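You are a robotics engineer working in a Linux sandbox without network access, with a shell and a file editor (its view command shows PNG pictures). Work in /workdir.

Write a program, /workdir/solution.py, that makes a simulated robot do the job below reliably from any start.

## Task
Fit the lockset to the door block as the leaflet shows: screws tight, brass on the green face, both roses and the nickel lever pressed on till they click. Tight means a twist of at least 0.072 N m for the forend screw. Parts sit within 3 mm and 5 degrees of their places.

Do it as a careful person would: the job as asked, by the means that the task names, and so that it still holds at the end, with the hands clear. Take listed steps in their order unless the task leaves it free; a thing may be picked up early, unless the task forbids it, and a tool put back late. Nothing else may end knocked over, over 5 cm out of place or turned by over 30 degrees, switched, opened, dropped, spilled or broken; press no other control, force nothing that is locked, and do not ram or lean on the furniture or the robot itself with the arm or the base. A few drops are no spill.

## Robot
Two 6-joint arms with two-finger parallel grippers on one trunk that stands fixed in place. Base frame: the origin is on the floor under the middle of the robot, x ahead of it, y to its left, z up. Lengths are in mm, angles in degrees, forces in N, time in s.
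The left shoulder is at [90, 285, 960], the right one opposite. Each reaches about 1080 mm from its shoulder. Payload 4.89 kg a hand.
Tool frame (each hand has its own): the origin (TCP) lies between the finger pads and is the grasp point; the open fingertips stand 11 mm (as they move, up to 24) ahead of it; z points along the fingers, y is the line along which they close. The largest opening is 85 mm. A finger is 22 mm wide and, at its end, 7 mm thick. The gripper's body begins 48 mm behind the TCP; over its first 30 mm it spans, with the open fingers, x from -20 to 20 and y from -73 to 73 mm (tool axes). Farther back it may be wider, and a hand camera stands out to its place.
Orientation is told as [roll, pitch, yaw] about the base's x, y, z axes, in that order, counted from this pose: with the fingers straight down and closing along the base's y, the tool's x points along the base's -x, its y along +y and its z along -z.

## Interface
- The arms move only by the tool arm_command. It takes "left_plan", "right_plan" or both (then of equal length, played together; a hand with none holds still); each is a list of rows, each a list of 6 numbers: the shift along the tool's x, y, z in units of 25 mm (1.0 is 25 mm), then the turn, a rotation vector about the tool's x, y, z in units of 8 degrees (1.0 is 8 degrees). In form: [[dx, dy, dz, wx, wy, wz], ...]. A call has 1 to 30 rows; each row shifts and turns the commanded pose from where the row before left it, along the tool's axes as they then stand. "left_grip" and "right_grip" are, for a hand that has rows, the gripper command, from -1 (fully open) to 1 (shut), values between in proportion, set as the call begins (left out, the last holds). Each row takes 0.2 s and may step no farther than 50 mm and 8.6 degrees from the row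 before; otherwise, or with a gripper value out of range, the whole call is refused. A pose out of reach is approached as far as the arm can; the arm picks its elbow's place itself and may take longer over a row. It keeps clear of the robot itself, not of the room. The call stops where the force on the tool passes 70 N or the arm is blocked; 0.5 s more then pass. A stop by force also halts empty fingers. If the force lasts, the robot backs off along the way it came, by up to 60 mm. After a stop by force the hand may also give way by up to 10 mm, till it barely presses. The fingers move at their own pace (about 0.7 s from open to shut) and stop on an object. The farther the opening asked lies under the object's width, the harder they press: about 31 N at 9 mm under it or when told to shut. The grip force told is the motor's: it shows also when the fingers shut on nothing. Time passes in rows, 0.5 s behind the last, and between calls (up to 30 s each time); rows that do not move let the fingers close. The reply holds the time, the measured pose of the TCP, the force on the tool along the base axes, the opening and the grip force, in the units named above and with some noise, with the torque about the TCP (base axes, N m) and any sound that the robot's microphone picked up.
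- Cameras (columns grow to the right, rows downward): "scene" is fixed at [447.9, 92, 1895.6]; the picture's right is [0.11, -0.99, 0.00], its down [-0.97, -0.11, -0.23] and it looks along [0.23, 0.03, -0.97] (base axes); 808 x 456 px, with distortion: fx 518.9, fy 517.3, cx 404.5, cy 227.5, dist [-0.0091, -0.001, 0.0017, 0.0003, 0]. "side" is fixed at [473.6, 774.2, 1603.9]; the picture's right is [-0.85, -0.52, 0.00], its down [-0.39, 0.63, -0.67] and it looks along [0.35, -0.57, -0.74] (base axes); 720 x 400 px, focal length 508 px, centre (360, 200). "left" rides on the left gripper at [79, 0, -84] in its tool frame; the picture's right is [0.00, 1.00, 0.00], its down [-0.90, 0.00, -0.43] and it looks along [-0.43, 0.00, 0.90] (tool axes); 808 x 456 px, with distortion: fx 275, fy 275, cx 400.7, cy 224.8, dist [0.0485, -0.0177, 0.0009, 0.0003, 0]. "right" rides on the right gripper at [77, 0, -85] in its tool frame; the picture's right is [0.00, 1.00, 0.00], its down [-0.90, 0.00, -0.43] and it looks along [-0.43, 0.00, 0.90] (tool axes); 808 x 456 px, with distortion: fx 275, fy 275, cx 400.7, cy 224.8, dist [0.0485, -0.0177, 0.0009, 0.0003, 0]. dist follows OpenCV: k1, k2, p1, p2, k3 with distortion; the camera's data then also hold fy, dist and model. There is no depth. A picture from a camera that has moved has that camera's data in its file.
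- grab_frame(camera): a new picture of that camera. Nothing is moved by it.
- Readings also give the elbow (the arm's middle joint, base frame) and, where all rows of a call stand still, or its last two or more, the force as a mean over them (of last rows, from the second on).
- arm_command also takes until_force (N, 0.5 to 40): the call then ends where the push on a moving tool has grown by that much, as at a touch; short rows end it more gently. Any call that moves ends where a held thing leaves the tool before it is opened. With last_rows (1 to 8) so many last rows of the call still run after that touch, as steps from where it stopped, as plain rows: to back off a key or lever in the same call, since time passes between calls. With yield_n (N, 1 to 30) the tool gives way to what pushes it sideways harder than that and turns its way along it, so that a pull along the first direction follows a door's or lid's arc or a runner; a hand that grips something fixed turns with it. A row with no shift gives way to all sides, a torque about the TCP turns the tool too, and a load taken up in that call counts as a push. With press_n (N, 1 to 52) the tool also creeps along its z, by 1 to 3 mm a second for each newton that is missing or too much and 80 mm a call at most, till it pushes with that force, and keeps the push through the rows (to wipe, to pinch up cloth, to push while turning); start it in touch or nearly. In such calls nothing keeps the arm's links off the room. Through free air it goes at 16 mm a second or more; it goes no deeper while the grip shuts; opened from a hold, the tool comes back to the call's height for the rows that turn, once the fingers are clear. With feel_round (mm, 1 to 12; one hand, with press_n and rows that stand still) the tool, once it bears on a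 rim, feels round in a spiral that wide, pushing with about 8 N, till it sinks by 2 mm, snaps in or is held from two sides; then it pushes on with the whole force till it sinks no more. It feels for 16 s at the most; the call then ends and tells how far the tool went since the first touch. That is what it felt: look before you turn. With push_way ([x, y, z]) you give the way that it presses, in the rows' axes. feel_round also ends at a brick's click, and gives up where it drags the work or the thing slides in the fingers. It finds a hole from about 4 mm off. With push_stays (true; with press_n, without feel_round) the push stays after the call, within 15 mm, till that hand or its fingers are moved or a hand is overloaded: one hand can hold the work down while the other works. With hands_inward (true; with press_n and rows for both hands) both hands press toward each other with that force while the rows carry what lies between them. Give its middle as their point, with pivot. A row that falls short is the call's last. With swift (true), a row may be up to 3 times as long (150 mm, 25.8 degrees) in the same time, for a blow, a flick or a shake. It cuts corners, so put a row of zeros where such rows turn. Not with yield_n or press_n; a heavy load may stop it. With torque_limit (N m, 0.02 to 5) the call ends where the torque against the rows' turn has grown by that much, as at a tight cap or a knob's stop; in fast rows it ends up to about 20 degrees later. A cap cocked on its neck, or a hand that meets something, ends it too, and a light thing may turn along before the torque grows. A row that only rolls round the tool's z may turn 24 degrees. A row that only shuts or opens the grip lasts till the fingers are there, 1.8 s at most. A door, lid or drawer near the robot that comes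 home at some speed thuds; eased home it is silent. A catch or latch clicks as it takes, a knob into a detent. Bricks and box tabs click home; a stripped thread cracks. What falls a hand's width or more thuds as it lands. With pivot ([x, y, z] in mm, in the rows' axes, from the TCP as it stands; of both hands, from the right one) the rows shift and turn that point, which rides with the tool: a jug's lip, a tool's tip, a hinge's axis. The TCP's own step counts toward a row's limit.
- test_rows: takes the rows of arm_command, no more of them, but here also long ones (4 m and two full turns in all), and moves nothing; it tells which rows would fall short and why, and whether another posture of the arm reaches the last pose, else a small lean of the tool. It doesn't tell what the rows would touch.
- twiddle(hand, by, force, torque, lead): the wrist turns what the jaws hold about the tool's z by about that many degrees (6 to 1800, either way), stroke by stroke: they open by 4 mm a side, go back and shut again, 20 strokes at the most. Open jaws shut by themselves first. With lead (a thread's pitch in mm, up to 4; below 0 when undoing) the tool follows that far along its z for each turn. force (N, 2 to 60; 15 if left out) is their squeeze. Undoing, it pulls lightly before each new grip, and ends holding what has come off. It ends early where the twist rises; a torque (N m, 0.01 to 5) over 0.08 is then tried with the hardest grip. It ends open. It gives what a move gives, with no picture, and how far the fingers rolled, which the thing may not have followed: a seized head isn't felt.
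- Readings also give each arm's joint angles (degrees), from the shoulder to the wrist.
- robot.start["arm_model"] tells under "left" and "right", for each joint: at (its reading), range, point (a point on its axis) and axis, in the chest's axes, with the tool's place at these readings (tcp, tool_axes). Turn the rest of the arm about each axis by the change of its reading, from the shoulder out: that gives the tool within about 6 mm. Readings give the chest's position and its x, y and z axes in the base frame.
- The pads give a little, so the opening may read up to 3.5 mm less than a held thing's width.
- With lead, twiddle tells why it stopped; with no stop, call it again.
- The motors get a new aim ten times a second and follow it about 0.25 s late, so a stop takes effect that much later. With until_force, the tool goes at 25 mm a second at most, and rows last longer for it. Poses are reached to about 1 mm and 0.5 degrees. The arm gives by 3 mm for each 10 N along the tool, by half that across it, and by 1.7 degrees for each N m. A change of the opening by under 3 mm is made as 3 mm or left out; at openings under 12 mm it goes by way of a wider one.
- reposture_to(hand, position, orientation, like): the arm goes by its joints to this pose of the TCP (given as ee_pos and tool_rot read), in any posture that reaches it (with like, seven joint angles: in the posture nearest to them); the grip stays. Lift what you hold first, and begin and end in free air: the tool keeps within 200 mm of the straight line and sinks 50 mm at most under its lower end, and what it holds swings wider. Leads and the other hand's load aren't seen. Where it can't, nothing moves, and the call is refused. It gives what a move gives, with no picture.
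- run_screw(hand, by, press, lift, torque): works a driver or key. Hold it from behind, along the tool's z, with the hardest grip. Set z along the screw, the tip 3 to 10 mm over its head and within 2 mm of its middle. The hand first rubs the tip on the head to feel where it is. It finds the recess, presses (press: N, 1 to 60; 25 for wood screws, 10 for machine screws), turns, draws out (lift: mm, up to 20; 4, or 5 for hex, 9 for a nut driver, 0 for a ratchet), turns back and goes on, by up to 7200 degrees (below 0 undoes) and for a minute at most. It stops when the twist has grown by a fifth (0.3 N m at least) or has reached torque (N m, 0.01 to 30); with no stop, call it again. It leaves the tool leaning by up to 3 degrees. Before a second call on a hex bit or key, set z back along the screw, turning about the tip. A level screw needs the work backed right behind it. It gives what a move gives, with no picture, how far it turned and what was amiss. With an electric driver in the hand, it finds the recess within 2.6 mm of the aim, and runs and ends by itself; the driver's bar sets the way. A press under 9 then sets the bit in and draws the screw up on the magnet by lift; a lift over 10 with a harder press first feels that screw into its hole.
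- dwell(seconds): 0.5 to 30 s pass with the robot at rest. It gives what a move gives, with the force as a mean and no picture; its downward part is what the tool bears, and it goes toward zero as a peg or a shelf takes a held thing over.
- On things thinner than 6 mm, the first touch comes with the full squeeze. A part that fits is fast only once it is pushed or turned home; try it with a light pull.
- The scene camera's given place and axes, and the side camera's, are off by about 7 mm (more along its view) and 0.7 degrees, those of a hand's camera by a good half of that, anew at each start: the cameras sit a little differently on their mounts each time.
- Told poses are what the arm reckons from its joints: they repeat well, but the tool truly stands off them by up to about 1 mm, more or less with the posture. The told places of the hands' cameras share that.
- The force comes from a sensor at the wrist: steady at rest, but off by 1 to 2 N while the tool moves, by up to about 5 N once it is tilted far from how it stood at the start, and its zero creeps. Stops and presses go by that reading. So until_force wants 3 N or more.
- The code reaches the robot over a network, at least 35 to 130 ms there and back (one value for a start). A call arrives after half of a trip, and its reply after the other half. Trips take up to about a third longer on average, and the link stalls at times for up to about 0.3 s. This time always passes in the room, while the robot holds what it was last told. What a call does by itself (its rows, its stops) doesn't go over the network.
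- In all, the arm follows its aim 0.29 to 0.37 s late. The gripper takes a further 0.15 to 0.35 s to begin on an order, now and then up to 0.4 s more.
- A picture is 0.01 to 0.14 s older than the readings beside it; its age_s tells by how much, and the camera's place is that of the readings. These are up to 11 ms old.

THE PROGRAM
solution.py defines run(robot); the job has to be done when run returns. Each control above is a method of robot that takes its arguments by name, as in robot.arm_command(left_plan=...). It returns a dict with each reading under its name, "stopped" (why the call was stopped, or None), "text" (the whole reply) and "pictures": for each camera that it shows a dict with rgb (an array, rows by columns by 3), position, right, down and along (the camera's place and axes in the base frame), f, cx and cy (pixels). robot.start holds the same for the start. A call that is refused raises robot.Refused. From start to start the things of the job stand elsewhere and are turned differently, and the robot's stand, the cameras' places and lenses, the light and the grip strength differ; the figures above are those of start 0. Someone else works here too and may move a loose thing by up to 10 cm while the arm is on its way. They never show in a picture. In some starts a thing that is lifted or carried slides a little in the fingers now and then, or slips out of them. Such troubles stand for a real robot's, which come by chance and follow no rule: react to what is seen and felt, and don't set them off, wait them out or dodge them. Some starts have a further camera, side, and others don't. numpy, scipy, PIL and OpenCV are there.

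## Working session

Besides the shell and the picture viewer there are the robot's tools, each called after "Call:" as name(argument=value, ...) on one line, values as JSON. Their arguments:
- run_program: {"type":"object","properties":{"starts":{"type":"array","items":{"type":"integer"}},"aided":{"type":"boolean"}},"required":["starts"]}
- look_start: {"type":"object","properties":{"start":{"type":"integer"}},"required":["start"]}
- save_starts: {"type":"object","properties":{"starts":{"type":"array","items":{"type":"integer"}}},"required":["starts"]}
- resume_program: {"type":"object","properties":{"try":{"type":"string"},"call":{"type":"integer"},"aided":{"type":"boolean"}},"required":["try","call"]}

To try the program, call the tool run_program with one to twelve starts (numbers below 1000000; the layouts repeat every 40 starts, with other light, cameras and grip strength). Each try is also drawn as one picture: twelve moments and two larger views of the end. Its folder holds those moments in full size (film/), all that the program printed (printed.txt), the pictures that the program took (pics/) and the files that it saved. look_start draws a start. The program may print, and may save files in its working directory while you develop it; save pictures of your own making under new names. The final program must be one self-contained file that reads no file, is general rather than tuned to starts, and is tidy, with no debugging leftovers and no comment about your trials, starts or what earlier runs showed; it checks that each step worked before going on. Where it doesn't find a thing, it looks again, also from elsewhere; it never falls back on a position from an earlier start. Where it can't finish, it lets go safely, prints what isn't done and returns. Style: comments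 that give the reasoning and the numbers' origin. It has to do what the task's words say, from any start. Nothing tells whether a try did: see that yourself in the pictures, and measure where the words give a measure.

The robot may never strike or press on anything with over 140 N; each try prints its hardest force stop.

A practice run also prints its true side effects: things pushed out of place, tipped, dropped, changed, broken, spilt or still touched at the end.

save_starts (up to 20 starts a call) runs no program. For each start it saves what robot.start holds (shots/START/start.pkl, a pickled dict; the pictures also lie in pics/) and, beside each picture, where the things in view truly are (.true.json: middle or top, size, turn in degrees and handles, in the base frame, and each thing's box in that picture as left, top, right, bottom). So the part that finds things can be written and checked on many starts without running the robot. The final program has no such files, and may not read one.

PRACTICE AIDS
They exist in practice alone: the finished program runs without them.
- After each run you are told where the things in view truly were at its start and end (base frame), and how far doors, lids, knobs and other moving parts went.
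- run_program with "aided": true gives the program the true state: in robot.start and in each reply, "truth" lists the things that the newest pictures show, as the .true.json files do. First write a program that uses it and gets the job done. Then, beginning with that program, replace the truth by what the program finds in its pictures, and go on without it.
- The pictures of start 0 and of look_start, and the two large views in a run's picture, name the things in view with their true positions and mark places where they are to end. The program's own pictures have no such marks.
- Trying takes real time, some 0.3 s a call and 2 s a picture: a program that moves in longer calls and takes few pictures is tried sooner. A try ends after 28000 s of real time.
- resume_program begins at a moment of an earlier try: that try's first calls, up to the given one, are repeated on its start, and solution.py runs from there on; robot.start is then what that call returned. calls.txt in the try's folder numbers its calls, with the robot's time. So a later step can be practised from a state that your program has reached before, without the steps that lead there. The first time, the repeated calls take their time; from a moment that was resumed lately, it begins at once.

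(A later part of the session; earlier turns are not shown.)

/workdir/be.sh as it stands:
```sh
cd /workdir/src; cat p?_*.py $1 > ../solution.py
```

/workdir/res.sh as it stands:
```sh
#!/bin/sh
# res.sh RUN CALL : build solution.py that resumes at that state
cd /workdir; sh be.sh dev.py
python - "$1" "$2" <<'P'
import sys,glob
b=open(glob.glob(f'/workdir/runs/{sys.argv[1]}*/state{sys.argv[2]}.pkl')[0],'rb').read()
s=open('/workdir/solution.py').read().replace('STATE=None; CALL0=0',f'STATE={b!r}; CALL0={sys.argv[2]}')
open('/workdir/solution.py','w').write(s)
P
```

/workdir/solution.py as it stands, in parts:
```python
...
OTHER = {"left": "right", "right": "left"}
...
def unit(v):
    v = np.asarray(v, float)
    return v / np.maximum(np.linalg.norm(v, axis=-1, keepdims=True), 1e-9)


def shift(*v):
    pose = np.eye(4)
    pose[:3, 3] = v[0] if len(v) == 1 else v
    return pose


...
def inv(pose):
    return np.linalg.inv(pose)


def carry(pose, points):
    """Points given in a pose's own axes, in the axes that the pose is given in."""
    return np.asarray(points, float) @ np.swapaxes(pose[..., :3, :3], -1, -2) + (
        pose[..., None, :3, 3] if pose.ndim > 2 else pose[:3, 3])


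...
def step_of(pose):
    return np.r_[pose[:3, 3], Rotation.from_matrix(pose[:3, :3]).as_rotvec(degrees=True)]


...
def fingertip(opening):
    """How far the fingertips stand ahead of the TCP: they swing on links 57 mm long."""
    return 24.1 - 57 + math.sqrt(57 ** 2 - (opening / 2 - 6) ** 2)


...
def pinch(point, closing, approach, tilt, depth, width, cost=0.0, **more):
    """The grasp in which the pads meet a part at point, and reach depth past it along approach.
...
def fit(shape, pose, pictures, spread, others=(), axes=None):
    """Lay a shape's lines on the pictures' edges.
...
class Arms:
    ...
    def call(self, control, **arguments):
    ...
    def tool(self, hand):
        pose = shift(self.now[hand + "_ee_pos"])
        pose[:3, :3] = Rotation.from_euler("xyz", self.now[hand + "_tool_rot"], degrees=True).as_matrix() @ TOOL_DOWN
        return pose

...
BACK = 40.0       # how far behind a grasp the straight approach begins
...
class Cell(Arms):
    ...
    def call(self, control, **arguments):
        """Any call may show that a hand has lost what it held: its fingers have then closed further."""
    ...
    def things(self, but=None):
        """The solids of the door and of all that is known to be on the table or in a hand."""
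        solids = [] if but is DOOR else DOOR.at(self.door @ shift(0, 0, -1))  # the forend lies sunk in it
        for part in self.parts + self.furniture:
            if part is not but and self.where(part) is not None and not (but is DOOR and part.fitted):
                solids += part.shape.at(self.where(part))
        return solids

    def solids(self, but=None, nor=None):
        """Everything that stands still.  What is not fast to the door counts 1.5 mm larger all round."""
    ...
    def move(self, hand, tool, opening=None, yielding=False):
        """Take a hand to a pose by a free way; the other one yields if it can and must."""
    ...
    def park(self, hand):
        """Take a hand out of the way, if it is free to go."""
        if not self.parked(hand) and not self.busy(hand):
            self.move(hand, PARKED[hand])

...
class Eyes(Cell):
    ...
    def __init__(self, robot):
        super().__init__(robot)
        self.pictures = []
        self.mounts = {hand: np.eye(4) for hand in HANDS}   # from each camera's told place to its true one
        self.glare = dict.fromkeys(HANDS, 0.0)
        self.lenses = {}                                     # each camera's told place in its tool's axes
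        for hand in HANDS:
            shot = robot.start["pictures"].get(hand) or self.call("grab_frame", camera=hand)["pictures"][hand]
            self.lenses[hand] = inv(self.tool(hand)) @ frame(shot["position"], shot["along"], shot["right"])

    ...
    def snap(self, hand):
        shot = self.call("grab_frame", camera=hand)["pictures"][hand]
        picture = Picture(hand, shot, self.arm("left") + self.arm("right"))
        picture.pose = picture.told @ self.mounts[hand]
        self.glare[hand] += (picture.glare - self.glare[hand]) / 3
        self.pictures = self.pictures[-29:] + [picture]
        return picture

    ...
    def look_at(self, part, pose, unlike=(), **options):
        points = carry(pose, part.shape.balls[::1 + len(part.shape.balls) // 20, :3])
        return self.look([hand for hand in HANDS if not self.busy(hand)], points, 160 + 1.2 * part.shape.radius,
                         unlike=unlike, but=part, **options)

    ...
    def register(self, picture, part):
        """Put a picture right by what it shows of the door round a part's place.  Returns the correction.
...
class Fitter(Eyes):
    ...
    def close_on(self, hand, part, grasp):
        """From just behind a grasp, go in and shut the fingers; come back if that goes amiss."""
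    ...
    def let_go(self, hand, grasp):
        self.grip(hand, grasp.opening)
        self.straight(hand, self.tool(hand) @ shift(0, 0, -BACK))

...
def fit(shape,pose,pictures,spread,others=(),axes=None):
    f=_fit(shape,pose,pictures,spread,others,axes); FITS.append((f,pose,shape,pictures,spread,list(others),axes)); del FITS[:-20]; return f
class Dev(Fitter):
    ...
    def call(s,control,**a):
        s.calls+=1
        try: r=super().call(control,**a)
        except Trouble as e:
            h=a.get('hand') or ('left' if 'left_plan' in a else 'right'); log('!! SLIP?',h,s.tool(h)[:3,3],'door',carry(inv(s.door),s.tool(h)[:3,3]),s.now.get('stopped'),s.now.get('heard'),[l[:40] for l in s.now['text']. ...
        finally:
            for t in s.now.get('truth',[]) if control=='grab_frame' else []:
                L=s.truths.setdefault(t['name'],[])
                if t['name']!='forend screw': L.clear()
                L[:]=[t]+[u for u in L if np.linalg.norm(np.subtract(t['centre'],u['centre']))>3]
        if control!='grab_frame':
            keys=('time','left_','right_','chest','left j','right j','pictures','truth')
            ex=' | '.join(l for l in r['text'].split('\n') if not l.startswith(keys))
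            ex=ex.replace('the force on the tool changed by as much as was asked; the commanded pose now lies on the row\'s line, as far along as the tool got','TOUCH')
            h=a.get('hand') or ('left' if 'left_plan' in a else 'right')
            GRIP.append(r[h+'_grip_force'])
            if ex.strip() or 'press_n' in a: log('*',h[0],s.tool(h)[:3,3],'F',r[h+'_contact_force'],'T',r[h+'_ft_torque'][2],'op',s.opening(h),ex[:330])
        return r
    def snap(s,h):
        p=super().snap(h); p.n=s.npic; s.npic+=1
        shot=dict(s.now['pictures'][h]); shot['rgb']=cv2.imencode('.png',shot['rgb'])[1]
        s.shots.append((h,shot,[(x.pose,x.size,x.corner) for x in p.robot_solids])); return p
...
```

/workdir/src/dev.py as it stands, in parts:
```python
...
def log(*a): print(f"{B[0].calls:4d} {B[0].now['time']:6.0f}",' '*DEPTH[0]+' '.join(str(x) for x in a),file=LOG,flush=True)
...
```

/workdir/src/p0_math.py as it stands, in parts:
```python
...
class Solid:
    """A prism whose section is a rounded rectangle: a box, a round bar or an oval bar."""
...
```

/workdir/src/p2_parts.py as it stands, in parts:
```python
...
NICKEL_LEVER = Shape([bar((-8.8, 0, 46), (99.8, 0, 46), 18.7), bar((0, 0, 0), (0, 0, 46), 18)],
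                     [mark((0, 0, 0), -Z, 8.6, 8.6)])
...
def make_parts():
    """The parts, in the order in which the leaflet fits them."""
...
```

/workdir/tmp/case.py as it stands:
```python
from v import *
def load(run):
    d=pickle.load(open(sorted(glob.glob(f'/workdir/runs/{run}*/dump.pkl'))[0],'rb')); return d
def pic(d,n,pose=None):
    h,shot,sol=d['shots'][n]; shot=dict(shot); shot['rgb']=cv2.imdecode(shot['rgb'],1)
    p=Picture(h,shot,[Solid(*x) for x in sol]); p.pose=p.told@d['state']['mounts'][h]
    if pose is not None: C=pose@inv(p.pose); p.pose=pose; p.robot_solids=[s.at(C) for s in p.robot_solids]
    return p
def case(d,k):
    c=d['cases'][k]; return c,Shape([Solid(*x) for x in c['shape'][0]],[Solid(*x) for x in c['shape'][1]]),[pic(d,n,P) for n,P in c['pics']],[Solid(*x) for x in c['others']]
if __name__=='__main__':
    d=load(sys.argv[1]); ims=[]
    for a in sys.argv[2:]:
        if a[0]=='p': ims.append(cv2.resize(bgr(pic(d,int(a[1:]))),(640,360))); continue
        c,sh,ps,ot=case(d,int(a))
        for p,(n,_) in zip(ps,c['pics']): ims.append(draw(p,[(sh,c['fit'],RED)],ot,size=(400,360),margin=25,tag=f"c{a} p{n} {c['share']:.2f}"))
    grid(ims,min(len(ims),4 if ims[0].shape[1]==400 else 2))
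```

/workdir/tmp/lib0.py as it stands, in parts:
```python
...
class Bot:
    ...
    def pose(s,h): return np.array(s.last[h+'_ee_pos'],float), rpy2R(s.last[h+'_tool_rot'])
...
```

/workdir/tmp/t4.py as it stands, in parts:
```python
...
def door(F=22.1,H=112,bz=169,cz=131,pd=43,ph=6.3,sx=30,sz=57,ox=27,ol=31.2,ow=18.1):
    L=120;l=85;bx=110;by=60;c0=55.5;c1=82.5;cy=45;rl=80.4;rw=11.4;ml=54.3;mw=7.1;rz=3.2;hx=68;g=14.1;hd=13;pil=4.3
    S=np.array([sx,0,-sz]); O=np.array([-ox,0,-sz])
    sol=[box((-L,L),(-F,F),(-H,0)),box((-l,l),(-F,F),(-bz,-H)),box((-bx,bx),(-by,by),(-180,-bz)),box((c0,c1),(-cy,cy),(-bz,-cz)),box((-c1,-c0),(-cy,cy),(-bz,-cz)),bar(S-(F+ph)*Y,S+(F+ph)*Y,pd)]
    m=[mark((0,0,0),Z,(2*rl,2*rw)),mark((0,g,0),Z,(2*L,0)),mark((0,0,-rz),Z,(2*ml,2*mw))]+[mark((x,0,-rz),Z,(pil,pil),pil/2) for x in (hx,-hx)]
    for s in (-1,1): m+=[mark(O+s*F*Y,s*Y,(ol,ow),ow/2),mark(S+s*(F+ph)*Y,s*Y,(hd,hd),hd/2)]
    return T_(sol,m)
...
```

```bash
cd /workdir; cat src/p2_parts.py
```

```text
# ---------------------------------------------------------------------------
# The things.  Sizes were measured in close pictures from the hand cameras.
# The door's axes: origin in the middle of its upper edge, x along that edge
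# from the cylinder's hole toward the spindle's, y out of the green face, z up.
# Every part's axes are laid so that it goes home along its own -z.
# ---------------------------------------------------------------------------

TABLE = 720.0
DOOR_HEIGHT = 180.0
FACE = 22.1                    # half the door's thickness
SPINDLE = np.array([30.0, 0.0, -57.0])
OVAL = np.array([-27.0, 0.0, -57.0])
SCREW_HOLES = (68.0, -68.0)
PLATE, ROSE_HEIGHT = 6.4, 10.0  # how far a rose's base plate and the rose stand off the door


class Shape:
    """Solids, flat marks on them (holes, painted lines), and how many turns about z change nothing."""

    def __init__(self, solids, marks=(), turns=1):
        self.solids, self.marks = solids, list(marks)
        self.twins = np.array([turn(Z, 360 * k / turns) for k in range(turns)])
        self.balls = np.concatenate([s.balls() for s in solids])
        self.middle = np.average([s.pose[:3, 3] for s in solids], 0, [s.size.prod() for s in solids])
        self.radius = np.linalg.norm(self.balls[:, :3] - self.middle, axis=1).max() + 5

    def at(self, pose):
        return [s.at(pose) for s in self.solids]


def mark(middle, out, length, width, rounded=False):
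    return Solid(frame(middle, out, X), (length, width, 0), rounded * width / 2)


DOOR = Shape(
    [box((-120, 120), (-FACE, FACE), (-112, 0)), box((-85, 85), (-FACE, FACE), (-169, -112)),
     box((-110, 110), (-60, 60), (-180, -169)), bar(SPINDLE - (FACE + PLATE) * Y, SPINDLE + (FACE + PLATE) * Y, 43.2),
     box((55.5, 82.5), (-45, 45), (-169, -131.4)), box((-82.5, -55.5), (-45, 45), (-169, -131.4))],
    [mark((0, 0, 0), Z, 160.8, 22.8), mark((0, 0, -3.2), Z, 108.6, 14.2), mark((0, 14.1, 0), Z, 240, 0)]
    + [mark((x, 0, -3.2), Z, 4.3, 4.3, True) for x in SCREW_HOLES]
    + [mark(OVAL + FACE * out, out, 31.2, 18.1, True) for out in (Y, -Y)]
    + [mark(SPINDLE + (FACE + PLATE) * out, out, 13, 13, True) for out in (Y, -Y)])
LOCK = Shape([box((-80, 80), (-11, 11), (-2.6, 0)), box((-54, 54), (-6.5, 6.5), (-78.5, -2.6)),
              box((-44, -12), (-4.7, 4.7), (0, 18)), box((20.2, 39.6), (-5.8, 5.8), (0, 12.5))],
             [mark((x, 0, 0), Z, 5.4, 5.4, True) for x in SCREW_HOLES]
             + [mark(OVAL + 6.5 * out, out, 31.2, 18.1, True) for out in (Y, -Y)]
             + [mark(SPINDLE + 6.5 * out, out, 19, 19, True) for out in (Y, -Y)])
SCREW = Shape([bar((0, 0, -4.5), (0, 0, 0), 8), bar((0, 0, -24), (0, 0, -4.5), 4.5)], [mark((0, 0, 0), Z, 5.3, 5.3, True)])
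ROSE = Shape([bar((0, 0, 0), (0, 0, ROSE_HEIGHT), 51.6)],
             [mark((0, 0, ROSE_HEIGHT), Z, 12.1, 12.1, True), mark((0, 0, 0), -Z, 45, 45, True)], turns=24)
CYLINDER = Shape([box((-14.8, 14.8), (-8.3, 8.3), (-46, 0), 8.3), box((-19.3, 19.3), (-12.7, 12.7), (0, 3.5), 12.7),
                  bar((0, 0, 3.5), (0, 0, 11), 10.7), box((-13, 13), (-5, 5), (11, 27))], turns=2)
NICKEL_LEVER = Shape([bar((-8.8, 0, 46), (99.8, 0, 46), 18.7), bar((0, 0, 0), (0, 0, 46), 18)],
                     [mark((0, 0, 0), -Z, 8.6, 8.6)])
BRASS_LEVER = Shape(NICKEL_LEVER.solids + [box((-4, 4), (-4, 4), (-86.3, 0))])

# What else stands on the table, each with its origin on the table top.
LOCK_IN_BLOCK = shift(0, 0, 90.8)
SLOTTED_BLOCK = Shape([box((-75, 75), (-30, 30), (0, 43.6))], turns=2)
LOADED_BLOCK = Shape(SLOTTED_BLOCK.solids + LOCK.at(LOCK_IN_BLOCK), [m.at(LOCK_IN_BLOCK) for m in LOCK.marks])
DRILLED_BLOCK = Shape([box((-75, 75), (-28, 28), (0, 18))], turns=2)
TOOL_BLOCK = Shape([box((-95, 95), (-35, 35), (0, 70)), box((21, 63), (-21, 21), (100, 226), 6),
                    bar((-42, 0, 100), (-42, 0, 196), 30)])
# The two drivers in it spin at a touch, so they are given more room; the electric one's way bar stands out at its sides.
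DRIVERS = Shape([bar((42, 0, 70), (42, 0, 230), 62), box((34, 50), (-39, 39), (98, 118)), bar((-42, 0, 70), (-42, 0, 200), 40)])
LEAFLET = Shape([box((0, 300), (-210, 210), (-2, 0)).at(shift(0, 0, 5.5) @ turn(Y, -60)), box((5, 193), (-210, 210), (0, 1))])

# The door's clamp is screwed to the table, so the table and the wall behind it are known with the door.
TABLE_CORNER, TABLE_SIZE = shift(-200, -650, -DOOR_HEIGHT), (560, 1300)  # less the strip by the wall
LEAFLET_PATCH = shift(120, -150, -DOOR_HEIGHT), (385, 790)               # it stands behind the door, facing it
FLOOR = box((-1000, -197), (-1500, 1500), (-182, -180))                  # the speckled floor shows through here
# The strip by the wall is not searched, and is kept clear of, 10 cm high, whatever may lie there.
WALL = [box((520, 700), (-3000, 3000), (-900, 1500)), box((360, 520), (-650, 650), (-DOOR_HEIGHT, -80))]


def resting(shape, axis, degrees):
    """The pose in which a shape, tipped so far, lies on a table at height 0."""
    pose = turn(axis, degrees)
    low = min((s.pose[2, 3] - np.abs(s.pose[2, :3]) @ (s.size / 2 - s.corner * (X + Y))
               - s.corner * np.linalg.norm(s.pose[2, :2])) for s in shape.at(pose))
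    return shift(0, 0, -low) @ pose


SCREW_LYING = resting(SCREW, Y, -83.5)   # on the rim of its head and on its tip


class Grasp:
    """A way to hold a part: the tool's pose in the part's axes, and the part's width there."""

    def __init__(self, pose, width, fits=True, spare=12, cost=0.0, lift=45.0):
        """fits tells whether the part can be put home so; spare is how much wider the fingers open.

        lift is how far it is raised straight up at first: the lock stands 32 mm deep in its block.
        """
        self.pose, self.width, self.opening = pose, width, min(width + spare, 85)
        self.fits, self.cost, self.lift, self.failed = fits, cost, lift, False

    def but(self, pose):
        """This grasp as it has turned out."""
        grasp = copy.copy(self)
        grasp.pose = pose
        return grasp


def pinch(point, closing, approach, tilt, depth, width, cost=0.0, **more):
    """The grasp in which the pads meet a part at point, and reach depth past it along approach.

    Tilted about the closing line, they do so with one corner, and the point lies
    as far inside the pad's end as inside its side.
    """
    sine, cosine = abs(math.sin(math.radians(tilt))), math.cos(math.radians(tilt))
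    inside = min(depth / (sine + cosine), 11) if tilt else 11
    ahead = (depth - inside * sine) / cosine
    return Grasp(frame(point, approach, np.cross(closing, approach)) @ turn(Y, tilt)
                 @ shift(np.sign(tilt) * (11 - inside), 0, ahead - fingertip(width)), width,
                 cost=cost + abs(tilt) / 40, **more)


class Part:
    """A loose thing: its shape, the ways to hold it, its place on the door, and where it is now."""

    def __init__(self, name, shape, brass, rests, grasps=(), home=None, stroke=0.0, short=0.0, nips=()):
        """rests are the ways it can lie, the likeliest first.  nips are further grasps, to get it out of a corner.

        brass tells its colour where that is needed to know it, and is None elsewhere.
        At stroke from its home it is still some 4 mm clear of the hole's rim.  A light
        push leaves it short of home by so much: the rest takes a snap, or the thread.
        """
        self.name, self.shape, self.brass, self.rests = name, shape, brass, rests
        self.home, self.stroke, self.short = home, stroke, short
        own = Solids(shape.solids)

        def leaves_room(grasp):
            return all((own.distance(carry(grasp.pose @ shift(0, 0, -back), balls[:, :3])) > balls[:, 3] - 0.6).all()
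                       for back, balls in [(0, hand_balls(grasp.width + 2))]
                       + [(back, hand_balls(grasp.opening)) for back in (0, 15, 30)])

        self.grasps, self.nips = list(filter(leaves_room, grasps)), list(filter(leaves_room, nips))
        self.pose = None              # where it lies or sits, in the base frame, if that is known
        self.hand = self.grasp = None  # while it is held
        self.lost_at = None           # where it was last known to be, once it is missed
        self.was = None               # where a block stood before it was slid aside
        self.misses = []              # where the fingers found nothing to hold
        self.fitted = False           # it sits in the door, though perhaps not yet home
        self.fast = not short         # it has snapped or been tightened, if it has to
        self.fitters = HANDS

    def same(self, a, b):
        """Whether it would lie at about the same place at these two poses."""
        return np.linalg.norm(carry(a, self.shape.middle) - carry(b, self.shape.middle)) < 0.3 * self.shape.radius + 4

    def credit(self, seen):
        """How far a fit is to be believed: less where the fingers have come up empty before."""
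        return seen.share - 0.08 * sum(self.same(seen.pose, miss) for miss in self.misses)

    def lose(self, pose):
        self.lost_at = carry(pose, self.shape.middle)
        self.pose = self.hand = self.grasp = None
        self.fitted, self.fast = False, not self.short


def lock_grasps():
    grasps = [pinch((-24, 0, 9), side * Y, -Z, tilt, 7.5, 10, spare=10)
              for side in (-1, 1) for tilt in (-35, -20, 0, 20, 35)]
    # Lying flat, it can only be taken across its whole height, between the two bolts.
    grasps += [pinch((4, 0, -39.2), a * Z, b * Y, tilt, 5, 78.5, fits=False)
               for a, b in itertools.product((-1, 1), repeat=2) for tilt in (-40, -20, 0, 20, 40)]
    return grasps


def screw_grasps():
    """Across the head, which lies near the pads' edge so that most of the shank stands free."""
    return [Grasp(frame((0, 0, -2), -X, side * Z) @ turn(Y, side * lean)
                  @ shift(side * aside, 0, depth - fingertip(8.8)), 8.8, spare=8, cost=(side < 0) + abs(lean) / 20)
            for side in (1, -1) for lean, aside, depth in ((-6.5, 6, 3.3), (-14, 3, 1.5), (5, 6, 2.4))]


def screw_nips():
    """Where it lies hemmed in, a leaning hand can nip it from any side and carry it to a better place."""
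    down = SCREW_LYING[:3, :3].T @ -Z
    return [pinch((0, 0, -11), closing, down, tilt, 2.4, 26 * abs(closing[2]) + 8.8 * abs(closing[1]),
                  spare=6, fits=False, cost=3 * abs(closing[2]), lift=14)
            for closing in (turn(down, askew)[:3, 1] for askew in range(0, 360, 4))
            for tilt in (-56, -50, -44, -38, -32, -20, 0, 20, 32, 38, 44, 50, 56)]


def cylinder_grasps():
    tilts = (-70, -55, -40, -25, -12, 0, 12, 25, 40, 55, 70)
    grasps = [pinch((0, 0, 22), X, -Z, tilt, 10, 28.3) for tilt in tilts]
    grasps += [pinch((0, 0, 21), Y, -Z, tilt, 9, 10, cost=2) for tilt in tilts]
    return grasps + [pinch((0, 0, -24), closing, side * approach, tilt, 7, width, fits=False)
                     for closing, approach, width in ((X, Y, 29.6), (Y, X, 16.6))
                     for side in (-1, 1) for tilt in (-40, -20, 0, 20, 40)]


def lever_grasps():
    # Flat on the corner, the pads square the lever up and push right behind its neck.
    grasps = [pinch((0, 0, 40), side * Y, turn(Y, angle)[:3, 0], 0, 14, 18.7, spare=16)
              for side in (-1, 1) for angle in (-18, 0, 20, 40, 60, 80)]
    # By the neck alone, the hand may lean along the door.
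    grasps += [pinch((0, 0, 24), side * turn(Z, angle)[:3, 1], turn(Z, angle)[:3, 0], 0, 10, 18, cost=3)
               for side in (-1, 1) for angle in (-40, -22, 22, 40)]
    for a, b in itertools.product((-1, 1), repeat=2):
        grasps += [pinch((0, 0, 22), a * X, b * Y, tilt, 8, 18, fits=False) for tilt in (-30, 0, 30)]
        grasps += [pinch((along, 0, 46), a * closing, b * approach, tilt, 8, 18.7, fits=False)
                   for along in (40, 65) for closing, approach in ((Z, Y), (Y, Z))
                   for tilt in (-45, -25, 0, 25, 45)]
    return grasps


def nips_round(points, axis, widths, depth):
    """Grasps from all round an axis, at these points on it.  widths are those across the axis, the larger one first."""
    grasps = []
    for point, roll, tilt in itertools.product(points, range(0, 360, 20), (-50, -25, 0, 25, 50)):
        closing, approach = (frame(0 * Z, axis, X + Z) @ turn(Z, roll))[:3, :2].T
        width = widths[1] + (widths[0] - widths[1]) * abs(math.cos(math.radians(roll)))
        grasps += [pinch(point, side * closing, approach, tilt, depth, width, fits=False, spare=10, lift=20)
                   for side in (-1, 1)]
    return grasps


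def lock_nips():
    """By the faces of the case, from below and from its ends."""
    ways = [((x, 0, -66), Z) for x in (-40, 0, 40)] + [((-42 * end, 0, z), end * X) for end in (-1, 1) for z in (-25, -62)]
    return [pinch(point, side * Y, approach, tilt, 16, 13, fits=False)
            for point, approach in ways for side in (-1, 1) for tilt in (-50, -25, 0, 25, 50)]


def make_parts():
    """The parts, in the order in which the leaflet fits them."""
    def on_face(place, side, height, x):
        return frame(place + side * (FACE + height) * Y, side * Y, x)

    def rose(name, side):
        # The fingertips stay 3.5 mm off the rose's back, or they meet the door before it snaps.
        grasps = [pinch((0, 0, 7), Y, -Z, tilt, 3.5, 51.6) for tilt in (-50, -35, -20, 0, 20, 35, 50)]
        grasps += [pinch((0, 0, 5), X, Z, tilt, 3.5, 51.6, fits=False) for tilt in (-40, -20, 0, 20, 40)]
        nips = [pinch((0, 0, 5), Y, side * X, tilt, 6, 51.6, fits=False) for side in (-1, 1) for tilt in (-30, -15, 0, 15, 30)]
        return Part(name, ROSE, side > 0, [resting(ROSE, X, 0), resting(ROSE, X, 180)], grasps,
                    on_face(SPINDLE, side, 0, Z), 11, 2.0, nips)

    def lever(name, side, shape, stroke, short):
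        return Part(name, shape, side > 0, [resting(shape, X, -90), resting(shape, X, 90)], lever_grasps(),
                    on_face(SPINDLE, side, ROSE_HEIGHT, -Z), stroke, short,
                    nips_round([(30, 0, 46), (55, 0, 46), (80, 0, 46)], X, (18.7, 18.7), 6)
                    + nips_round([(0, 0, 18)], Z, (18, 18), 6))

    return [
        Part("mortise lock", LOCK, None, [resting(LOCK, X, tip) for tip in (86.6, -86.6, 0)],
             lock_grasps(), shift(0, 0, -0.5), 83, nips=lock_nips()),
        *[Part(name + " forend screw", SCREW, True, [SCREW_LYING], screw_grasps(), shift(x, 0, 3.5), 23.5, 10.0,
               screw_nips())
          for name, x in zip(("far", "near"), SCREW_HOLES)],
        rose("nickel rose", -1),
        Part("thumbturn cylinder", CYLINDER, None, [resting(CYLINDER, X, 0), resting(CYLINDER, X, 84.5)],
             cylinder_grasps(), on_face(OVAL, -1, 0, X), 50, nips=nips_round([(0, 0, -20), (0, 0, -34)], Z, (29.6, 16.6), 6)),
        rose("brass rose", 1),
        lever("brass lever", 1, BRASS_LEVER, 91, 0.0),
        lever("nickel lever", -1, NICKEL_LEVER, 27, 2.4)]


def make_furniture():
    """What else is on the table, the tallest first."""
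    across = [pinch((x, 0, 34), Y, -Z, tilt, 12, 60) for x in (-55, -28, 0, 28, 55) for tilt in (-35, -15, 0, 15, 35)]
    by_an_end = [pinch((x, 0, 58), side * Y, -Z, tilt, 14, 70)
                 for x in (-80, 80) for side in (-1, 1) for tilt in (-70, -55, -40, -25, 25, 40, 55, 70)]
    return [Part("leaflet", LEAFLET, None, [np.eye(4)]), Part("tool block", TOOL_BLOCK, None, [np.eye(4)], by_an_end),
            Part("slotted block", SLOTTED_BLOCK, None, [np.eye(4)], across),
            Part("drilled block", DRILLED_BLOCK, None, [np.eye(4)])]
```

```bash
cd /workdir; cat > tmp/q1.py <<'EOF'

def measure(s,lever):
    home=s.door@lever.home; pictures=[]
    for _ in range(2):
        pictures.append(s.look_at(lever,lever.pose,pictures,way=-0.5*unit(Z+home[:3,2]),across=[0.9*home[:3,1]]))
        s.register(pictures[-1],lever)
    others=s.things(but=lever)
    for pics in ([pictures[0]],[pictures[1]],pictures):
        f=fit(lever.shape,lever.pose,pics,(0.4,0.4,1,0.3,0.3,3),others,lever.pose)
        print('meas',step_of(inv(home)@f.pose),round(f.share,2),f.count)
    print([ (n,s.truths[n][0]['centre'],s.truths[n][0]['yaw']) for n in ('nickel lever','brass lever','nickel rose') if n in s.truths])
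def work(s):
    lever=s.parts[7]; lever.fitters=('right',)
    measure(s,lever)
    for off in (0,2,-2):
        grasps = [pinch((75, off, 46), side * Y, -Z, tilt, 8, 18.7, spare=20, lift=0) for side in (-1, 1) for tilt in range(-60, 61, 15)]
        picks = s.picks(lever, grasps, lever.pose, s.solids(but=lever))
        print({(h,grasps.index(g)):round(v[0]) for (h,g),v in picks.items()})
        hand, grasp = max(picks, key=lambda pick: picks[pick][0])
        s.park(OTHER[hand])
        s.move(hand, lever.pose @ grasp.pose @ shift(0, 0, -BACK), grasp.opening)
        p=s.snap(hand); c=s.register(p,lever); print('corr',step_of(inv(lever.pose)@c@lever.pose))
        s.close_on(hand, lever, grasp)
        print(off,hand,step_of(inv(lever.pose@grasp.pose)@s.tool(hand)),carry(inv(lever.pose),carry(s.tool(hand),(0,0,fingertip(18.7)-8))),s.now[hand+'_contact_force'],s.now[hand+'_ft_torque'])
        T=s.call('grab_frame',camera=hand).get('truth',[]); print([(t['centre'],t['yaw']) for t in T if 'lever' in t['name']])
        s.let_go(hand, grasp)
        measure(s,lever)
    return []
Dev.work=work
EOF
sh res.sh 071_start35 815; cat tmp/q1.py >> solution.py
```

```text
(no output)
```

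Call:
resume_program(try="071_start35", call=815, aided=true)

```text
start 35: the program ran to its end; ended at 1956 s after 44 calls; force stops 0; side effects: none; picture: runs/072_start35/film.png
truly, at the start (base frame, mm): mortise lock middle [981.0, 191.0, 780.0], turned -136.0 degrees; brass lever middle [939.0, 371.0, 729.0], turned -44.0 degrees; thumbturn cylinder middle [446.0, -111.0, 757.0], turned -53.0 degrees; forend screw middle [697.0, 25.0, 723.0], turned 21.0 degrees; forend screw middle [864.0, 5.0, 723.0], turned 148.0 degrees; brass rose middle [1105.0, 238.0, 725.0], turned -124.0 degrees; nickel rose middle [673.0, 226.0, 725.0], turned 112.0 degrees; nickel lever middle [578.0, -69.0, 729.0], turned -138.0 degrees; cross screwdriver middle [705.0, -110.0, 821.0], turned -162.0 degrees; electric cross screwdriver middle [784.0, -83.0, 879.0], turned -162.0 degrees; way bar (green end pushed in: it drives in; red: o middle [783.0, -79.0, 828.0], slid to 5.0 (shut -5.0, open 5.0)
truly, at the end (base frame, mm): mortise lock middle [813.0, 149.0, 869.0], turned -135.0 degrees; brass lever middle [846.0, 139.0, 797.0], turned -96.0 degrees; thumbturn cylinder middle [785.0, 158.0, 842.0], turned -135.0 degrees; forend screw middle [765.0, 197.0, 892.0], turned 127.0 degrees; forend screw middle [861.0, 100.0, 892.0], turned -137.0 degrees; brass rose middle [854.0, 147.0, 843.0], turned -45.0 degrees; nickel rose middle [815.0, 108.0, 843.0], turned 135.0 degrees; nickel lever middle [788.0, 87.0, 797.0], turned 135.0 degrees; electric cross screwdriver middle [784.0, -83.0, 879.0], turned -162.0 degrees; way bar (green end pushed in: it drives in; red: o middle [783.0, -79.0, 828.0], slid to 5.0 (shut -5.0, open 5.0); cross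 screwdriver middle [705.0, -110.0, 821.0], turned -162.0 degrees; electric cross screwdriver shaft middle [784.0, -84.0, 775.0], turned to -0.0 degrees (shut 0.0, open 360.0); tool block middle [744.0, -98.0, 755.0], turned -162.0 degrees; drilled block middle [622.0, 85.0, 729.0], turned -135.0 degrees; slotted block middle [1007.0, 166.0, 742.0], turned -136.0 degrees
truly, parts that move: way bar (green end pushed in: it drives in; red: o slides from -5 (shut) to 5 (open) mm: 5 at the start, 5 to 5 on the way, 5 at the end; electric cross screwdriver shaft turns from 0 (shut) to 360 (open) degrees: -0 at the start, -0 to -0 on the way, -0 at the end
meas [ 0.   0.3  1.8 -0.   0.2 -4. ] 0.71 110
meas [ 0.3  0.2  1.2 -0.1  0.3 -4. ] 0.86 87
meas [ 0.2  0.3  1.6 -0.1  0.4 -4. ] 0.77 197
[('nickel lever', [789.0, 86.0, 797.0], 136.0), ('brass lever', [846.0, 139.0, 797.0], -94.0), ('nickel rose', [815.0, 108.0, 843.0], 135.0)]
{('left', 6): 1, ('left', 7): 13, ('left', 8): 22, ('left', 9): 22, ('left', 10): 13, ('left', 11): 8, ('right', 6): 1, ('right', 7): 13, ('right', 10): 10, ('right', 11): 6}
corr [ 1.1 -0.2 -1.4 -0.  -0.4  0.1]
0 left [ 0.5 -0.2  0.  -0.2 -0.2  0.2] [76.   0.1 51.9] [-0.6, -0.1, 1.0] [-0.07, -0.03, -0.2]
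[([848.0, 138.0, 798.0], -45.0), ([791.0, 84.0, 798.0], 137.0)]
meas [ 0.1  0.4  1.7 -0.1  0.2 -4. ] 0.78 109
meas [ 0.2  0.3  0.5  0.2 -0.2 -3.8] 0.55 149
meas [ 0.6  0.5  0.6  0.  -0.  -4. ] 0.64 258
[('nickel lever', [789.0, 86.0, 797.0], 136.0), ('brass lever', [846.0, 139.0, 797.0], -95.0), ('nickel rose', [815.0, 108.0, 843.0], 135.0)]
{('left', 6): 1, ('left', 7): 11, ('left', 8): 22, ('left', 9): 22, ('left', 10): 11, ('left', 11): 4, ('right', 6): 1, ('right', 7): 11, ('right', 10): 10, ('right', 11): 4}
corr [ 0.9 -0.2 -1.4  0.  -0.5  0.1]
2 left [ 0.6  0.3  0.8 -0.2 -0.1  0.4] [76.7  1.7 51.6] [-2.5, 1.2, 0.3] [-0.05, -0.12, -0.13]
[([848.0, 138.0, 798.0], -44.0), ([792.0, 84.0, 798.0], 79.0)]
meas [ 0.1  0.3  1.6 -0.1  0.2 -4. ] 0.76 109
meas [ 0.   0.4  1.2  0.3 -0.4 -3.6] 0.58 149
meas [ 0.3  0.5  1.1  0.1 -0.2 -3.8] 0.63 258
[('nickel lever', [789.0, 86.0, 797.0], 136.0), ('brass lever', [846.0, 139.0, 797.0], -95.0), ('nickel rose', [815.0, 108.0, 843.0], 135.0)]
{('left', 6): 1, ('left', 7): 14, ('left', 8): 22, ('left', 9): 22, ('left', 10): 14, ('left', 11): 12, ('right', 6): 1, ('right', 7): 14, ('right', 10): 10, ('right', 11): 6}
corr [ 1.2 -0.5 -1.6  0.1 -0.4  0.1]
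-2 left [ 0.4  0.2  0.1 -0.1 -0.   0.3] [76.  -2.2 51.9] [0.2, 0.1, 1.2] [0.0, 0.01, -0.16]
[([848.0, 138.0, 798.0], -46.0), ([790.0, 86.0, 798.0], 132.0)]
meas [ 0.1 -0.6  1.4  0.4  0.2 -4.2] 0.75 109
meas [ 0.1 -0.4  0.2  0.2 -0.3 -4.8] 0.56 149
meas [ 0.6 -0.4  0.5  0.4 -0.1 -4.5] 0.63 258
[('nickel lever', [788.0, 87.0, 797.0], 135.0), ('brass lever', [846.0, 139.0, 797.0], -96.0), ('nickel rose', [815.0, 108.0, 843.0], 135.0)]
LEFT [] time 1955.9 calls 858 pics 11 cpu 6
OFF ['nickel leverE[ 3.8 -0.9  1.5]'] grip 36.0
```

```bash
cd /workdir/tmp; cat > sq.py <<'EOF'
from case import *
import glob,re,os
for r in sorted(glob.glob('/workdir/runs/0[5-7]*')):
    n=os.path.basename(r)
    try: d=load(n); L=open(r+'/log.txt').read().split('\n')
    except Exception as e: continue
    if 'nickel lever' not in d['truths'] or d['state']['door'] is None or not d['state']['parts'][7][2]: continue
    D=d['state']['door']; T=d['truths']; c=lambda k: carry(inv(D),np.array(T[k][0]['centre']))
    ref=(c('nickel rose')[0]+c('brass rose')[0]+c('mortise lock')[0]+30)/3
    # vision angle from the cases
    out=[]
    for case in d['cases']:
        if case['kind']=='inspect' and case['part']=='nickel lever':
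            pics=[]
            for k,P in case['pics']:
                p=pic(d,k); p.pose=P; pics.append(p)
            f=fit(NICKEL_LEVER,case['fit'],pics,(0.4,0.4,1,0.3,0.3,3),[Solid(*o) for o in case['others']],case['fit'])
            home=D@make_parts()[7].home
            out.append(round(step_of(inv(home)@f.pose)[5],1))
    ins=[l for l in L if 'inspect c' in l and '797.0' in l]
    pre=[round(carry(inv(D),np.array(eval(l[l.index('[['):])[0]))[0]-ref,1) for l in ins]
    g=[l for l in L if ' gauge ' in l]
    rel=g[-1][g[-1].index('rel'):][:45] if g else ''
    print(n,'yaw',round(np.degrees(np.arctan2(D[1,0],D[0,0]))),'pre(b,n)',[float(x) for x in pre],'vis',[float(x) for x in out],'end n %.1f b %.1f'%(c('nickel lever')[0]-ref,c('brass lever')[0]-ref),T['nickel lever'][0]['yaw'],T['brass lever'][0]['yaw'],'sq' if any('> square' in l for l in L) else '',rel)
EOF
timeout 550 python sq.py
```

```text
053_start0 yaw 0 pre(b,n) [0.0, -0.1] vis [1.2] end n -0.1 b 0.0 -1.0 -105.0  rel [ 0.7  0.5 37.6 -0.3 -0.5 -0.7] E[1.1 1.1
053_start23 yaw 0 pre(b,n) [-0.0, 0.0] vis [1.5] end n 0.0 b -0.0 -2.0 -110.0  rel [-0.1  2.2 38.8  0.9  2.4  0.2] E[ 1.  -0
053_start29 yaw 0 pre(b,n) [-0.0, 0.0] vis [0.0] end n 0.0 b 1.0 -178.0 -82.0  rel [-2.3  0.1 35.5  0.1  0.7 -0.2] E[-0.4 -0
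053_start8 yaw 0 pre(b,n) [-0.0, -1.0] vis [-0.3] end n -1.0 b -0.0 -169.0 -89.0  rel [ 2.8  2.1 37.6  0.6 -0.5  1.6] E[ 1.6  0
057_start29 yaw 0 pre(b,n) [-0.0, 0.0, 0.0, 0.0] vis [1.0, 1.1, 0.9] end n 0.0 b -0.0 -2.0 -98.0  rel [-0.1  0.2 38.1 -0.3  1.   0.2] E[-0.8  0
057_start8 yaw 0 pre(b,n) [0.0, -1.0] vis [-0.5] end n -1.0 b 0.0 -103.0 -90.0  rel [ 0.3  1.  38.3  0.1 -0.2  1.9] E[ 1.  -0
058_start23 yaw 0 pre(b,n) [-1.0, 1.1] vis [1.4] end n 1.1 b -0.0 -1.0 -106.0  rel [ 1.  -0.5 36.4  0.8 -1.7 -0. ] E[-0.  -1
058_start35 yaw -45 pre(b,n) [0.6, -3.0] vis [-2.6] end n -3.0 b -0.1 136.0 -102.0  rel [-2.6 -0.2 36.6  1.2  0.3  0.7] E[-0.   0
058_start4 yaw 0 pre(b,n) [-0.0, 0.0] vis [1.0] end n 0.0 b -0.0 -2.0 -106.0  rel [ 0.7 -1.3 34.6 -0.9 -1.2  0.2] E[ 0.3  0
058_start7 yaw 0 pre(b,n) [-0.0, 2.2] vis [2.3] end n 2.2 b -0.0 -1.0 -117.0  rel [ 0.2  0.1 36.5  0.2 -0.   0.5] E[ 0.7  0
061_start23 yaw 0 pre(b,n) [-0.0, 0.0] vis [-0.0] end n 0.0 b -0.0 -21.0 -90.0  rel [ 2.2  0.1 35.6 -0.5 -0.8  0.3] E[ 0.5 -1
061_start29 yaw 0 pre(b,n) [1.0, 1.0] vis [0.6] end n 1.0 b 1.0 -4.0 -95.0  rel [-1.3 -0.7 37.  -0.5  0.4  0.2] E[-0.5  0
065_start23 yaw 0 pre(b,n) [-0.0, 2.1] vis [1.9] end n 2.1 b -0.0 -1.0 -121.0  rel [-1.6 -1.2 39.4 -0.1  2.8  0.5] E[ 0.  -1
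065_start29 yaw 0 pre(b,n) [-0.0, 1.0] vis [1.5] end n 1.0 b -0.0 -2.0 -104.0  rel [-0.6 -0.3 38.5 -0.2  0.9  0.2] E[-0.3  0
067_start10 yaw 0 pre(b,n) [0.0, 0.8] vis [0.9] end n 0.8 b 0.0 -1.0 -107.0 sq rel [-1.8  0.6 35.9 -1.3  2.2  0.2] E[ 1.3  0
067_start11 yaw 0 pre(b,n) [0.0, -0.1] vis [0.2] end n -0.1 b 0.0 -9.0 -91.0 sq rel [ 1.5  1.  35.7 -0.2 -1.   0.2] E[ 0.1  0
067_start13 yaw 0 pre(b,n) [-1.0, 2.0] vis [2.5] end n 1.0 b -0.0 -2.0 -116.0 sq rel [-0.2 -0.3 36.6  1.3 -0.2 -0.1] E[-0.2 -0
067_start5 yaw 0 pre(b,n) [-0.0, 1.0] vis [1.8] end n 1.0 b -0.0 -2.0 -105.0 sq rel [ 0.4  0.3 34.9  0.5 -2.1 -0.6] E[-0.8 -0
067_start6 yaw 0 pre(b,n) [0.0, 1.0] vis [1.1] end n -0.0 b 0.0 -2.0 -103.0 sq rel [ 0.5 -0.5 35.5 -0.3 -0.7  0.5] E[ 0.4  0
067_start9 yaw 0 pre(b,n) [-0.0, 0.0] vis [1.3] end n 0.0 b -0.0 -2.0 -107.0 sq rel [-1.2 -0.9 36.3 -1.1 -1.4 -0.5] E[-0.4 -1
068_start15 yaw 0 pre(b,n) [-0.0, 0.1] vis [-0.2] end n 0.1 b -0.0 -177.0 -82.0 sq rel [ 2.3  0.  36.2  0.8 -3.7  1.4] E[-0.5 -2
068_start16 yaw 0 pre(b,n) [-0.0, 1.0] vis [0.7] end n 1.0 b -0.0 -3.0 -96.0 sq rel [ 1.5  0.1 35.8 -0.  -0.6  0.3] E[0.6 0.6
068_start17 yaw 0 pre(b,n) [-0.0, 1.0] vis [-0.4] end n 0.0 b 1.0 -1.0 -53.0 sq rel [-0.1 -1.3 35.7 -0.1 -1.   0.7] E[ 0.2 -0
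068_start18 yaw -45 pre(b,n) [0.6, -1.5] vis [-2.3] end n -1.5 b -0.1 137.0 -117.0 sq rel [-1.3 -0.5 37.5 -0.   0.4  0.1] E[-1.1  1
068_start19 yaw 0 pre(b,n) [-0.0, 1.1] vis [0.6] end n 0.1 b -0.0 -3.0 -98.0 sq rel [ 1.9  0.8 37.2  0.3 -0.7 -0.4] E[-0.6 -0
068_start20 yaw 0 pre(b,n) [-0.1, 1.2] vis [1.7] end n 1.2 b -0.1 -2.0 -100.0 sq rel [-1.   0.5 36.3  0.1  2.2  0.1] E[-0.3 -1
068_start21 yaw 0 pre(b,n) [0.0, 1.0] vis [1.3] end n -0.0 b 0.0 -2.0 -103.0 sq rel [-0.4  0.5 35.9 -0.1  0.3  0.3] E[-0.3  0
068_start22 yaw 0 pre(b,n) [-1.0, 2.0] vis [2.2] end n 1.0 b -0.0 -1.0 -112.0 sq rel [-0.9 -0.3 37.  -0.1  0.9 -0.7] E[-0.9  0
069_start24 yaw 0 pre(b,n) [-0.0, 0.1] vis [0.1] end n 1.1 b -1.0 9.0 139.0 sq rel [-1.4 -0.3 37.4 -0.2  0.3  1. ] E[-0.6 -0
069_start26 yaw 0 pre(b,n) [-0.1, 1.3] vis [1.1] end n 0.3 b -0.1 -2.0 -110.0 sq rel [ 1.4 -0.8 37.3  0.   0.2  0.6] E[-0.9 -0
069_start27 yaw 0 pre(b,n) [0.0, 2.0] vis [2.0] end n 1.0 b 0.0 -2.0 -114.0 sq rel [ 0.1 -1.1 34.9 -0.6 -1.   0.2] E[-0.8 -0
069_start28 yaw 0 pre(b,n) [0.0, 1.0] vis [1.6] end n 1.0 b 0.0 -1.0 -105.0 sq rel [-0.7 -0.8 37.  -0.4 -0.1  0.1] E[-0.6  0
069_start30 yaw 0 pre(b,n) [0.0, 1.0] vis [0.9] end n -0.0 b 0.0 -2.0 -104.0 sq rel [ 1.8  0.4 36.7  0.4 -2.   0.4] E[-0.4 -0
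069_start31 yaw 0 pre(b,n) [0.0, 0.9] vis [0.7] end n 0.9 b 0.0 -2.0 -100.0 sq rel [ 2.6 -0.7 34.1  0.9 -2.5 -0.9] E[ 0.1  0
069_start32 yaw 0 pre(b,n) [0.0, -0.1] vis [0.2] end n -0.1 b 0.0 -174.0 -87.0 sq rel [-0.2 -0.9 37.3 -1.1 -0.7  0.2] E[0.6 1.7
069_start33 yaw 0 pre(b,n) [-0.0, 0.1] vis [0.1] end n 1.1 b -0.0 -3.0 -84.0 sq rel [ 1.4  0.9 38.  -0.3 -0.3  0.3] E[ 1.6 -0
069_start34 yaw -45 pre(b,n) [0.1, -3.2] vis [1.2] end n -1.8 b -0.6 136.0 -94.0 sq rel [-0.3 -0.9 36.5  0.4 -0.2  0.2] E[-0.8 -0
070_start25 yaw 0 pre(b,n) [0.0, 2.0] vis [1.4] end n 1.0 b 0.0 -1.0 -104.0 sq rel [ 4.7  0.3 35.6 -0.3 -1.   0.4] E[ 0.6 -0
071_start35 yaw -45 pre(b,n) [-0.5, -3.5] vis [-3.9] end n -2.8 b 0.2 136.0 -94.0 sq rel [-1.4 -1.  38.   0.7  0.4  0.9] E[-0.2  0
071_start36 yaw 0 pre(b,n) [-0.0, 0.1] vis [0.8] end n 1.1 b -0.0 -1.0 -106.0 sq rel [ 3.   0.4 37.6  0.4 -2.3 -0. ] E[ 1.1 -1
071_start37 yaw 0 pre(b,n) [-0.0, -1.0] vis [-0.1] end n -1.0 b -0.0 -8.0 -92.0 sq rel [ 1.6 -2.4 34.4 -0.3 -1.   0.2] E[-0.8  0
071_start38 yaw 0 pre(b,n) [-0.0, 0.1] vis [1.0] end n 0.1 b -0.0 -3.0 -97.0 sq rel [-2.8  0.1 38.5  0.2 -0.7 -0.2] E[ 0.1 -1
071_start7 yaw 0 pre(b,n) [-0.1, 2.3] vis [1.9] end n 1.3 b -0.1 -1.0 -114.0 sq rel [ 1.3 -0.6 36.7  0.2 -0.3  0.7] E[-0.  -0
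071_start8 yaw 0 pre(b,n) [0.0, 2.0] vis [2.2] end n 1.0 b 0.0 -1.0 -119.0 sq rel [-0.5  0.9 37.4  0.4  3.7  0.1] E[ 1.2 -0
072_start35 yaw -45 pre(b,n) [] vis [] end n -4.2 b 0.2 135.0 -96.0  
```

```bash
cd /workdir; python - <<'EOF'
s=open('tmp/q1.py').read()
s=s[:s.index('def work')]+'''
def truth(s,hand):
    T=s.call('grab_frame',camera='scene').get('truth',[])+s.call('grab_frame',camera=hand).get('truth',[]); print({t['name']:(t['centre'],t['yaw']) for t in T if 'lever' in t['name']})
def pinch_handle(s,lever,hand,off=0):
    grasps = [pinch((at, off, 46), side * Y, -Z, tilt, 8, 18.7, spare=20, lift=0,cost=(75-at)/5) for side in (-1, 1) for tilt in range(-60, 61, 15) for at in (75,55,35)]
    picks = {k:v for k,v in s.picks(lever, grasps, lever.pose, s.solids(but=lever)).items() if k[0]==hand}
    print({(h,grasps.index(g)):round(v[0]) for (h,g),v in picks.items()})
    hand, grasp = max(picks, key=lambda pick: min(picks[pick][0],12)-pick[1].cost)
    s.move(hand, lever.pose @ grasp.pose @ shift(0, 0, -BACK), grasp.opening)
    s.close_on(hand, lever, grasp)
    print(off,hand,step_of(inv(lever.pose@grasp.pose)@s.tool(hand)),carry(inv(lever.pose),carry(s.tool(hand),(0,0,fingertip(18.7)-8))),s.now[hand+'_contact_force'],s.now[hand+'_ft_torque'])
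    return grasp
def work(s):
    lever=s.parts[7]; brass=s.parts[6]
    for off in (0,3):
        s.park('right')
        gb=pinch_handle(s,brass,'left'); s.backing='left'
        gn=pinch_handle(s,lever,'right',off)
        print(s.now['left_contact_force'],s.now['left_ft_torque'])
        truth(s,'right')
        s.let_go('right',gn); s.let_go('left',gb); s.backing=None
        measure(s,lever)
    return []
Dev.work=work
'''
open('tmp/q2.py','w').write(s)
EOF
sh res.sh 071_start35 815; cat tmp/q2.py >> solution.py
```

```text
(no output)
```

Call:
resume_program(try="071_start35", call=815, aided=true)

```text
start 35: the program ran to its end; ended at 1872 s after 1 calls; force stops 0; side effects: none; picture: runs/073_start35/film.png
truly, at the start (base frame, mm): mortise lock middle [981.0, 191.0, 780.0], turned -136.0 degrees; brass lever middle [939.0, 371.0, 729.0], turned -44.0 degrees; thumbturn cylinder middle [446.0, -111.0, 757.0], turned -53.0 degrees; forend screw middle [697.0, 25.0, 723.0], turned 21.0 degrees; forend screw middle [864.0, 5.0, 723.0], turned 148.0 degrees; brass rose middle [1105.0, 238.0, 725.0], turned -124.0 degrees; nickel rose middle [673.0, 226.0, 725.0], turned 112.0 degrees; nickel lever middle [578.0, -69.0, 729.0], turned -138.0 degrees; cross screwdriver middle [705.0, -110.0, 821.0], turned -162.0 degrees; electric cross screwdriver middle [784.0, -83.0, 879.0], turned -162.0 degrees; way bar (green end pushed in: it drives in; red: o middle [783.0, -79.0, 828.0], slid to 5.0 (shut -5.0, open 5.0)
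truly, at the end (base frame, mm): mortise lock middle [813.0, 149.0, 869.0], turned -135.0 degrees; brass lever middle [846.0, 139.0, 797.0], turned -94.0 degrees; thumbturn cylinder middle [785.0, 158.0, 842.0], turned -135.0 degrees; forend screw middle [861.0, 100.0, 892.0], turned -137.0 degrees; brass rose middle [854.0, 147.0, 843.0], turned -45.0 degrees; nickel rose middle [815.0, 108.0, 843.0], turned 135.0 degrees; nickel lever middle [789.0, 86.0, 797.0], turned 136.0 degrees; slotted block middle [1007.0, 166.0, 742.0], turned -136.0 degrees; way bar (green end pushed in: it drives in; red: o middle [783.0, -79.0, 828.0], slid to 5.0 (shut -5.0, open 5.0); electric cross screwdriver middle [784.0, -83.0, 879.0], turned -162.0 degrees; electric cross screwdriver shaft middle [784.0, -84.0, 775.0], turned to -0.0 degrees (shut 0.0, open 360.0); leaflet middle [1251.0, 80.0, 853.0], turned -126.0 degrees; drilled block middle [622.0, 85.0, 729.0], turned -135.0 degrees; tool block middle [744.0, -98.0, 755.0], turned -162.0 degrees; cross screwdriver middle [705.0, -110.0, 821.0], turned -162.0 degrees
truly, parts that move: way bar (green end pushed in: it drives in; red: o slides from -5 (shut) to 5 (open) mm: 5 at the start, 5 to 5 on the way, 5 at the end; electric cross screwdriver shaft turns from 0 (shut) to 360 (open) degrees: -0 at the start, -0 to -0 on the way, -0 at the end
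{}
Traceback (most recent call last):
  File "solution.py", line 2557, in run
    left=b.work(); print('LEFT',left,'time',b.now['time'],'calls',b.calls,'pics',b.npic,'cpu',round(time.process_time()-t))
  File "solution.py", line 2593, in work
    gb=pinch_handle(s,brass,'left'); s.backing='left'
  File "solution.py", line 2584, in pinch_handle
    hand, grasp = max(picks, key=lambda pick: min(picks[pick][0],12)-pick[1].cost)
                  ~~~^^^^^^^^^^^^^^^^^^^^^^^^^^^^^^^^^^^^^^^^^^^^^^^^^^^^^^^^^^^^^
ValueError: max() iterable argument is empty
```

```bash
cd /workdir; python - <<'EOF'
s=open('tmp/q2.py').read()
s=s.replace("    picks = {k:v","    if lever is s.parts[6]: grasps+=[g for g in lever.grasps if abs(g.pose[1,1])>0.99]\n    picks = {k:v")
open('tmp/q2.py','w').write(s)
EOF
sh res.sh 071_start35 815; cat tmp/q2.py >> solution.py
```

```text
(no output)
```

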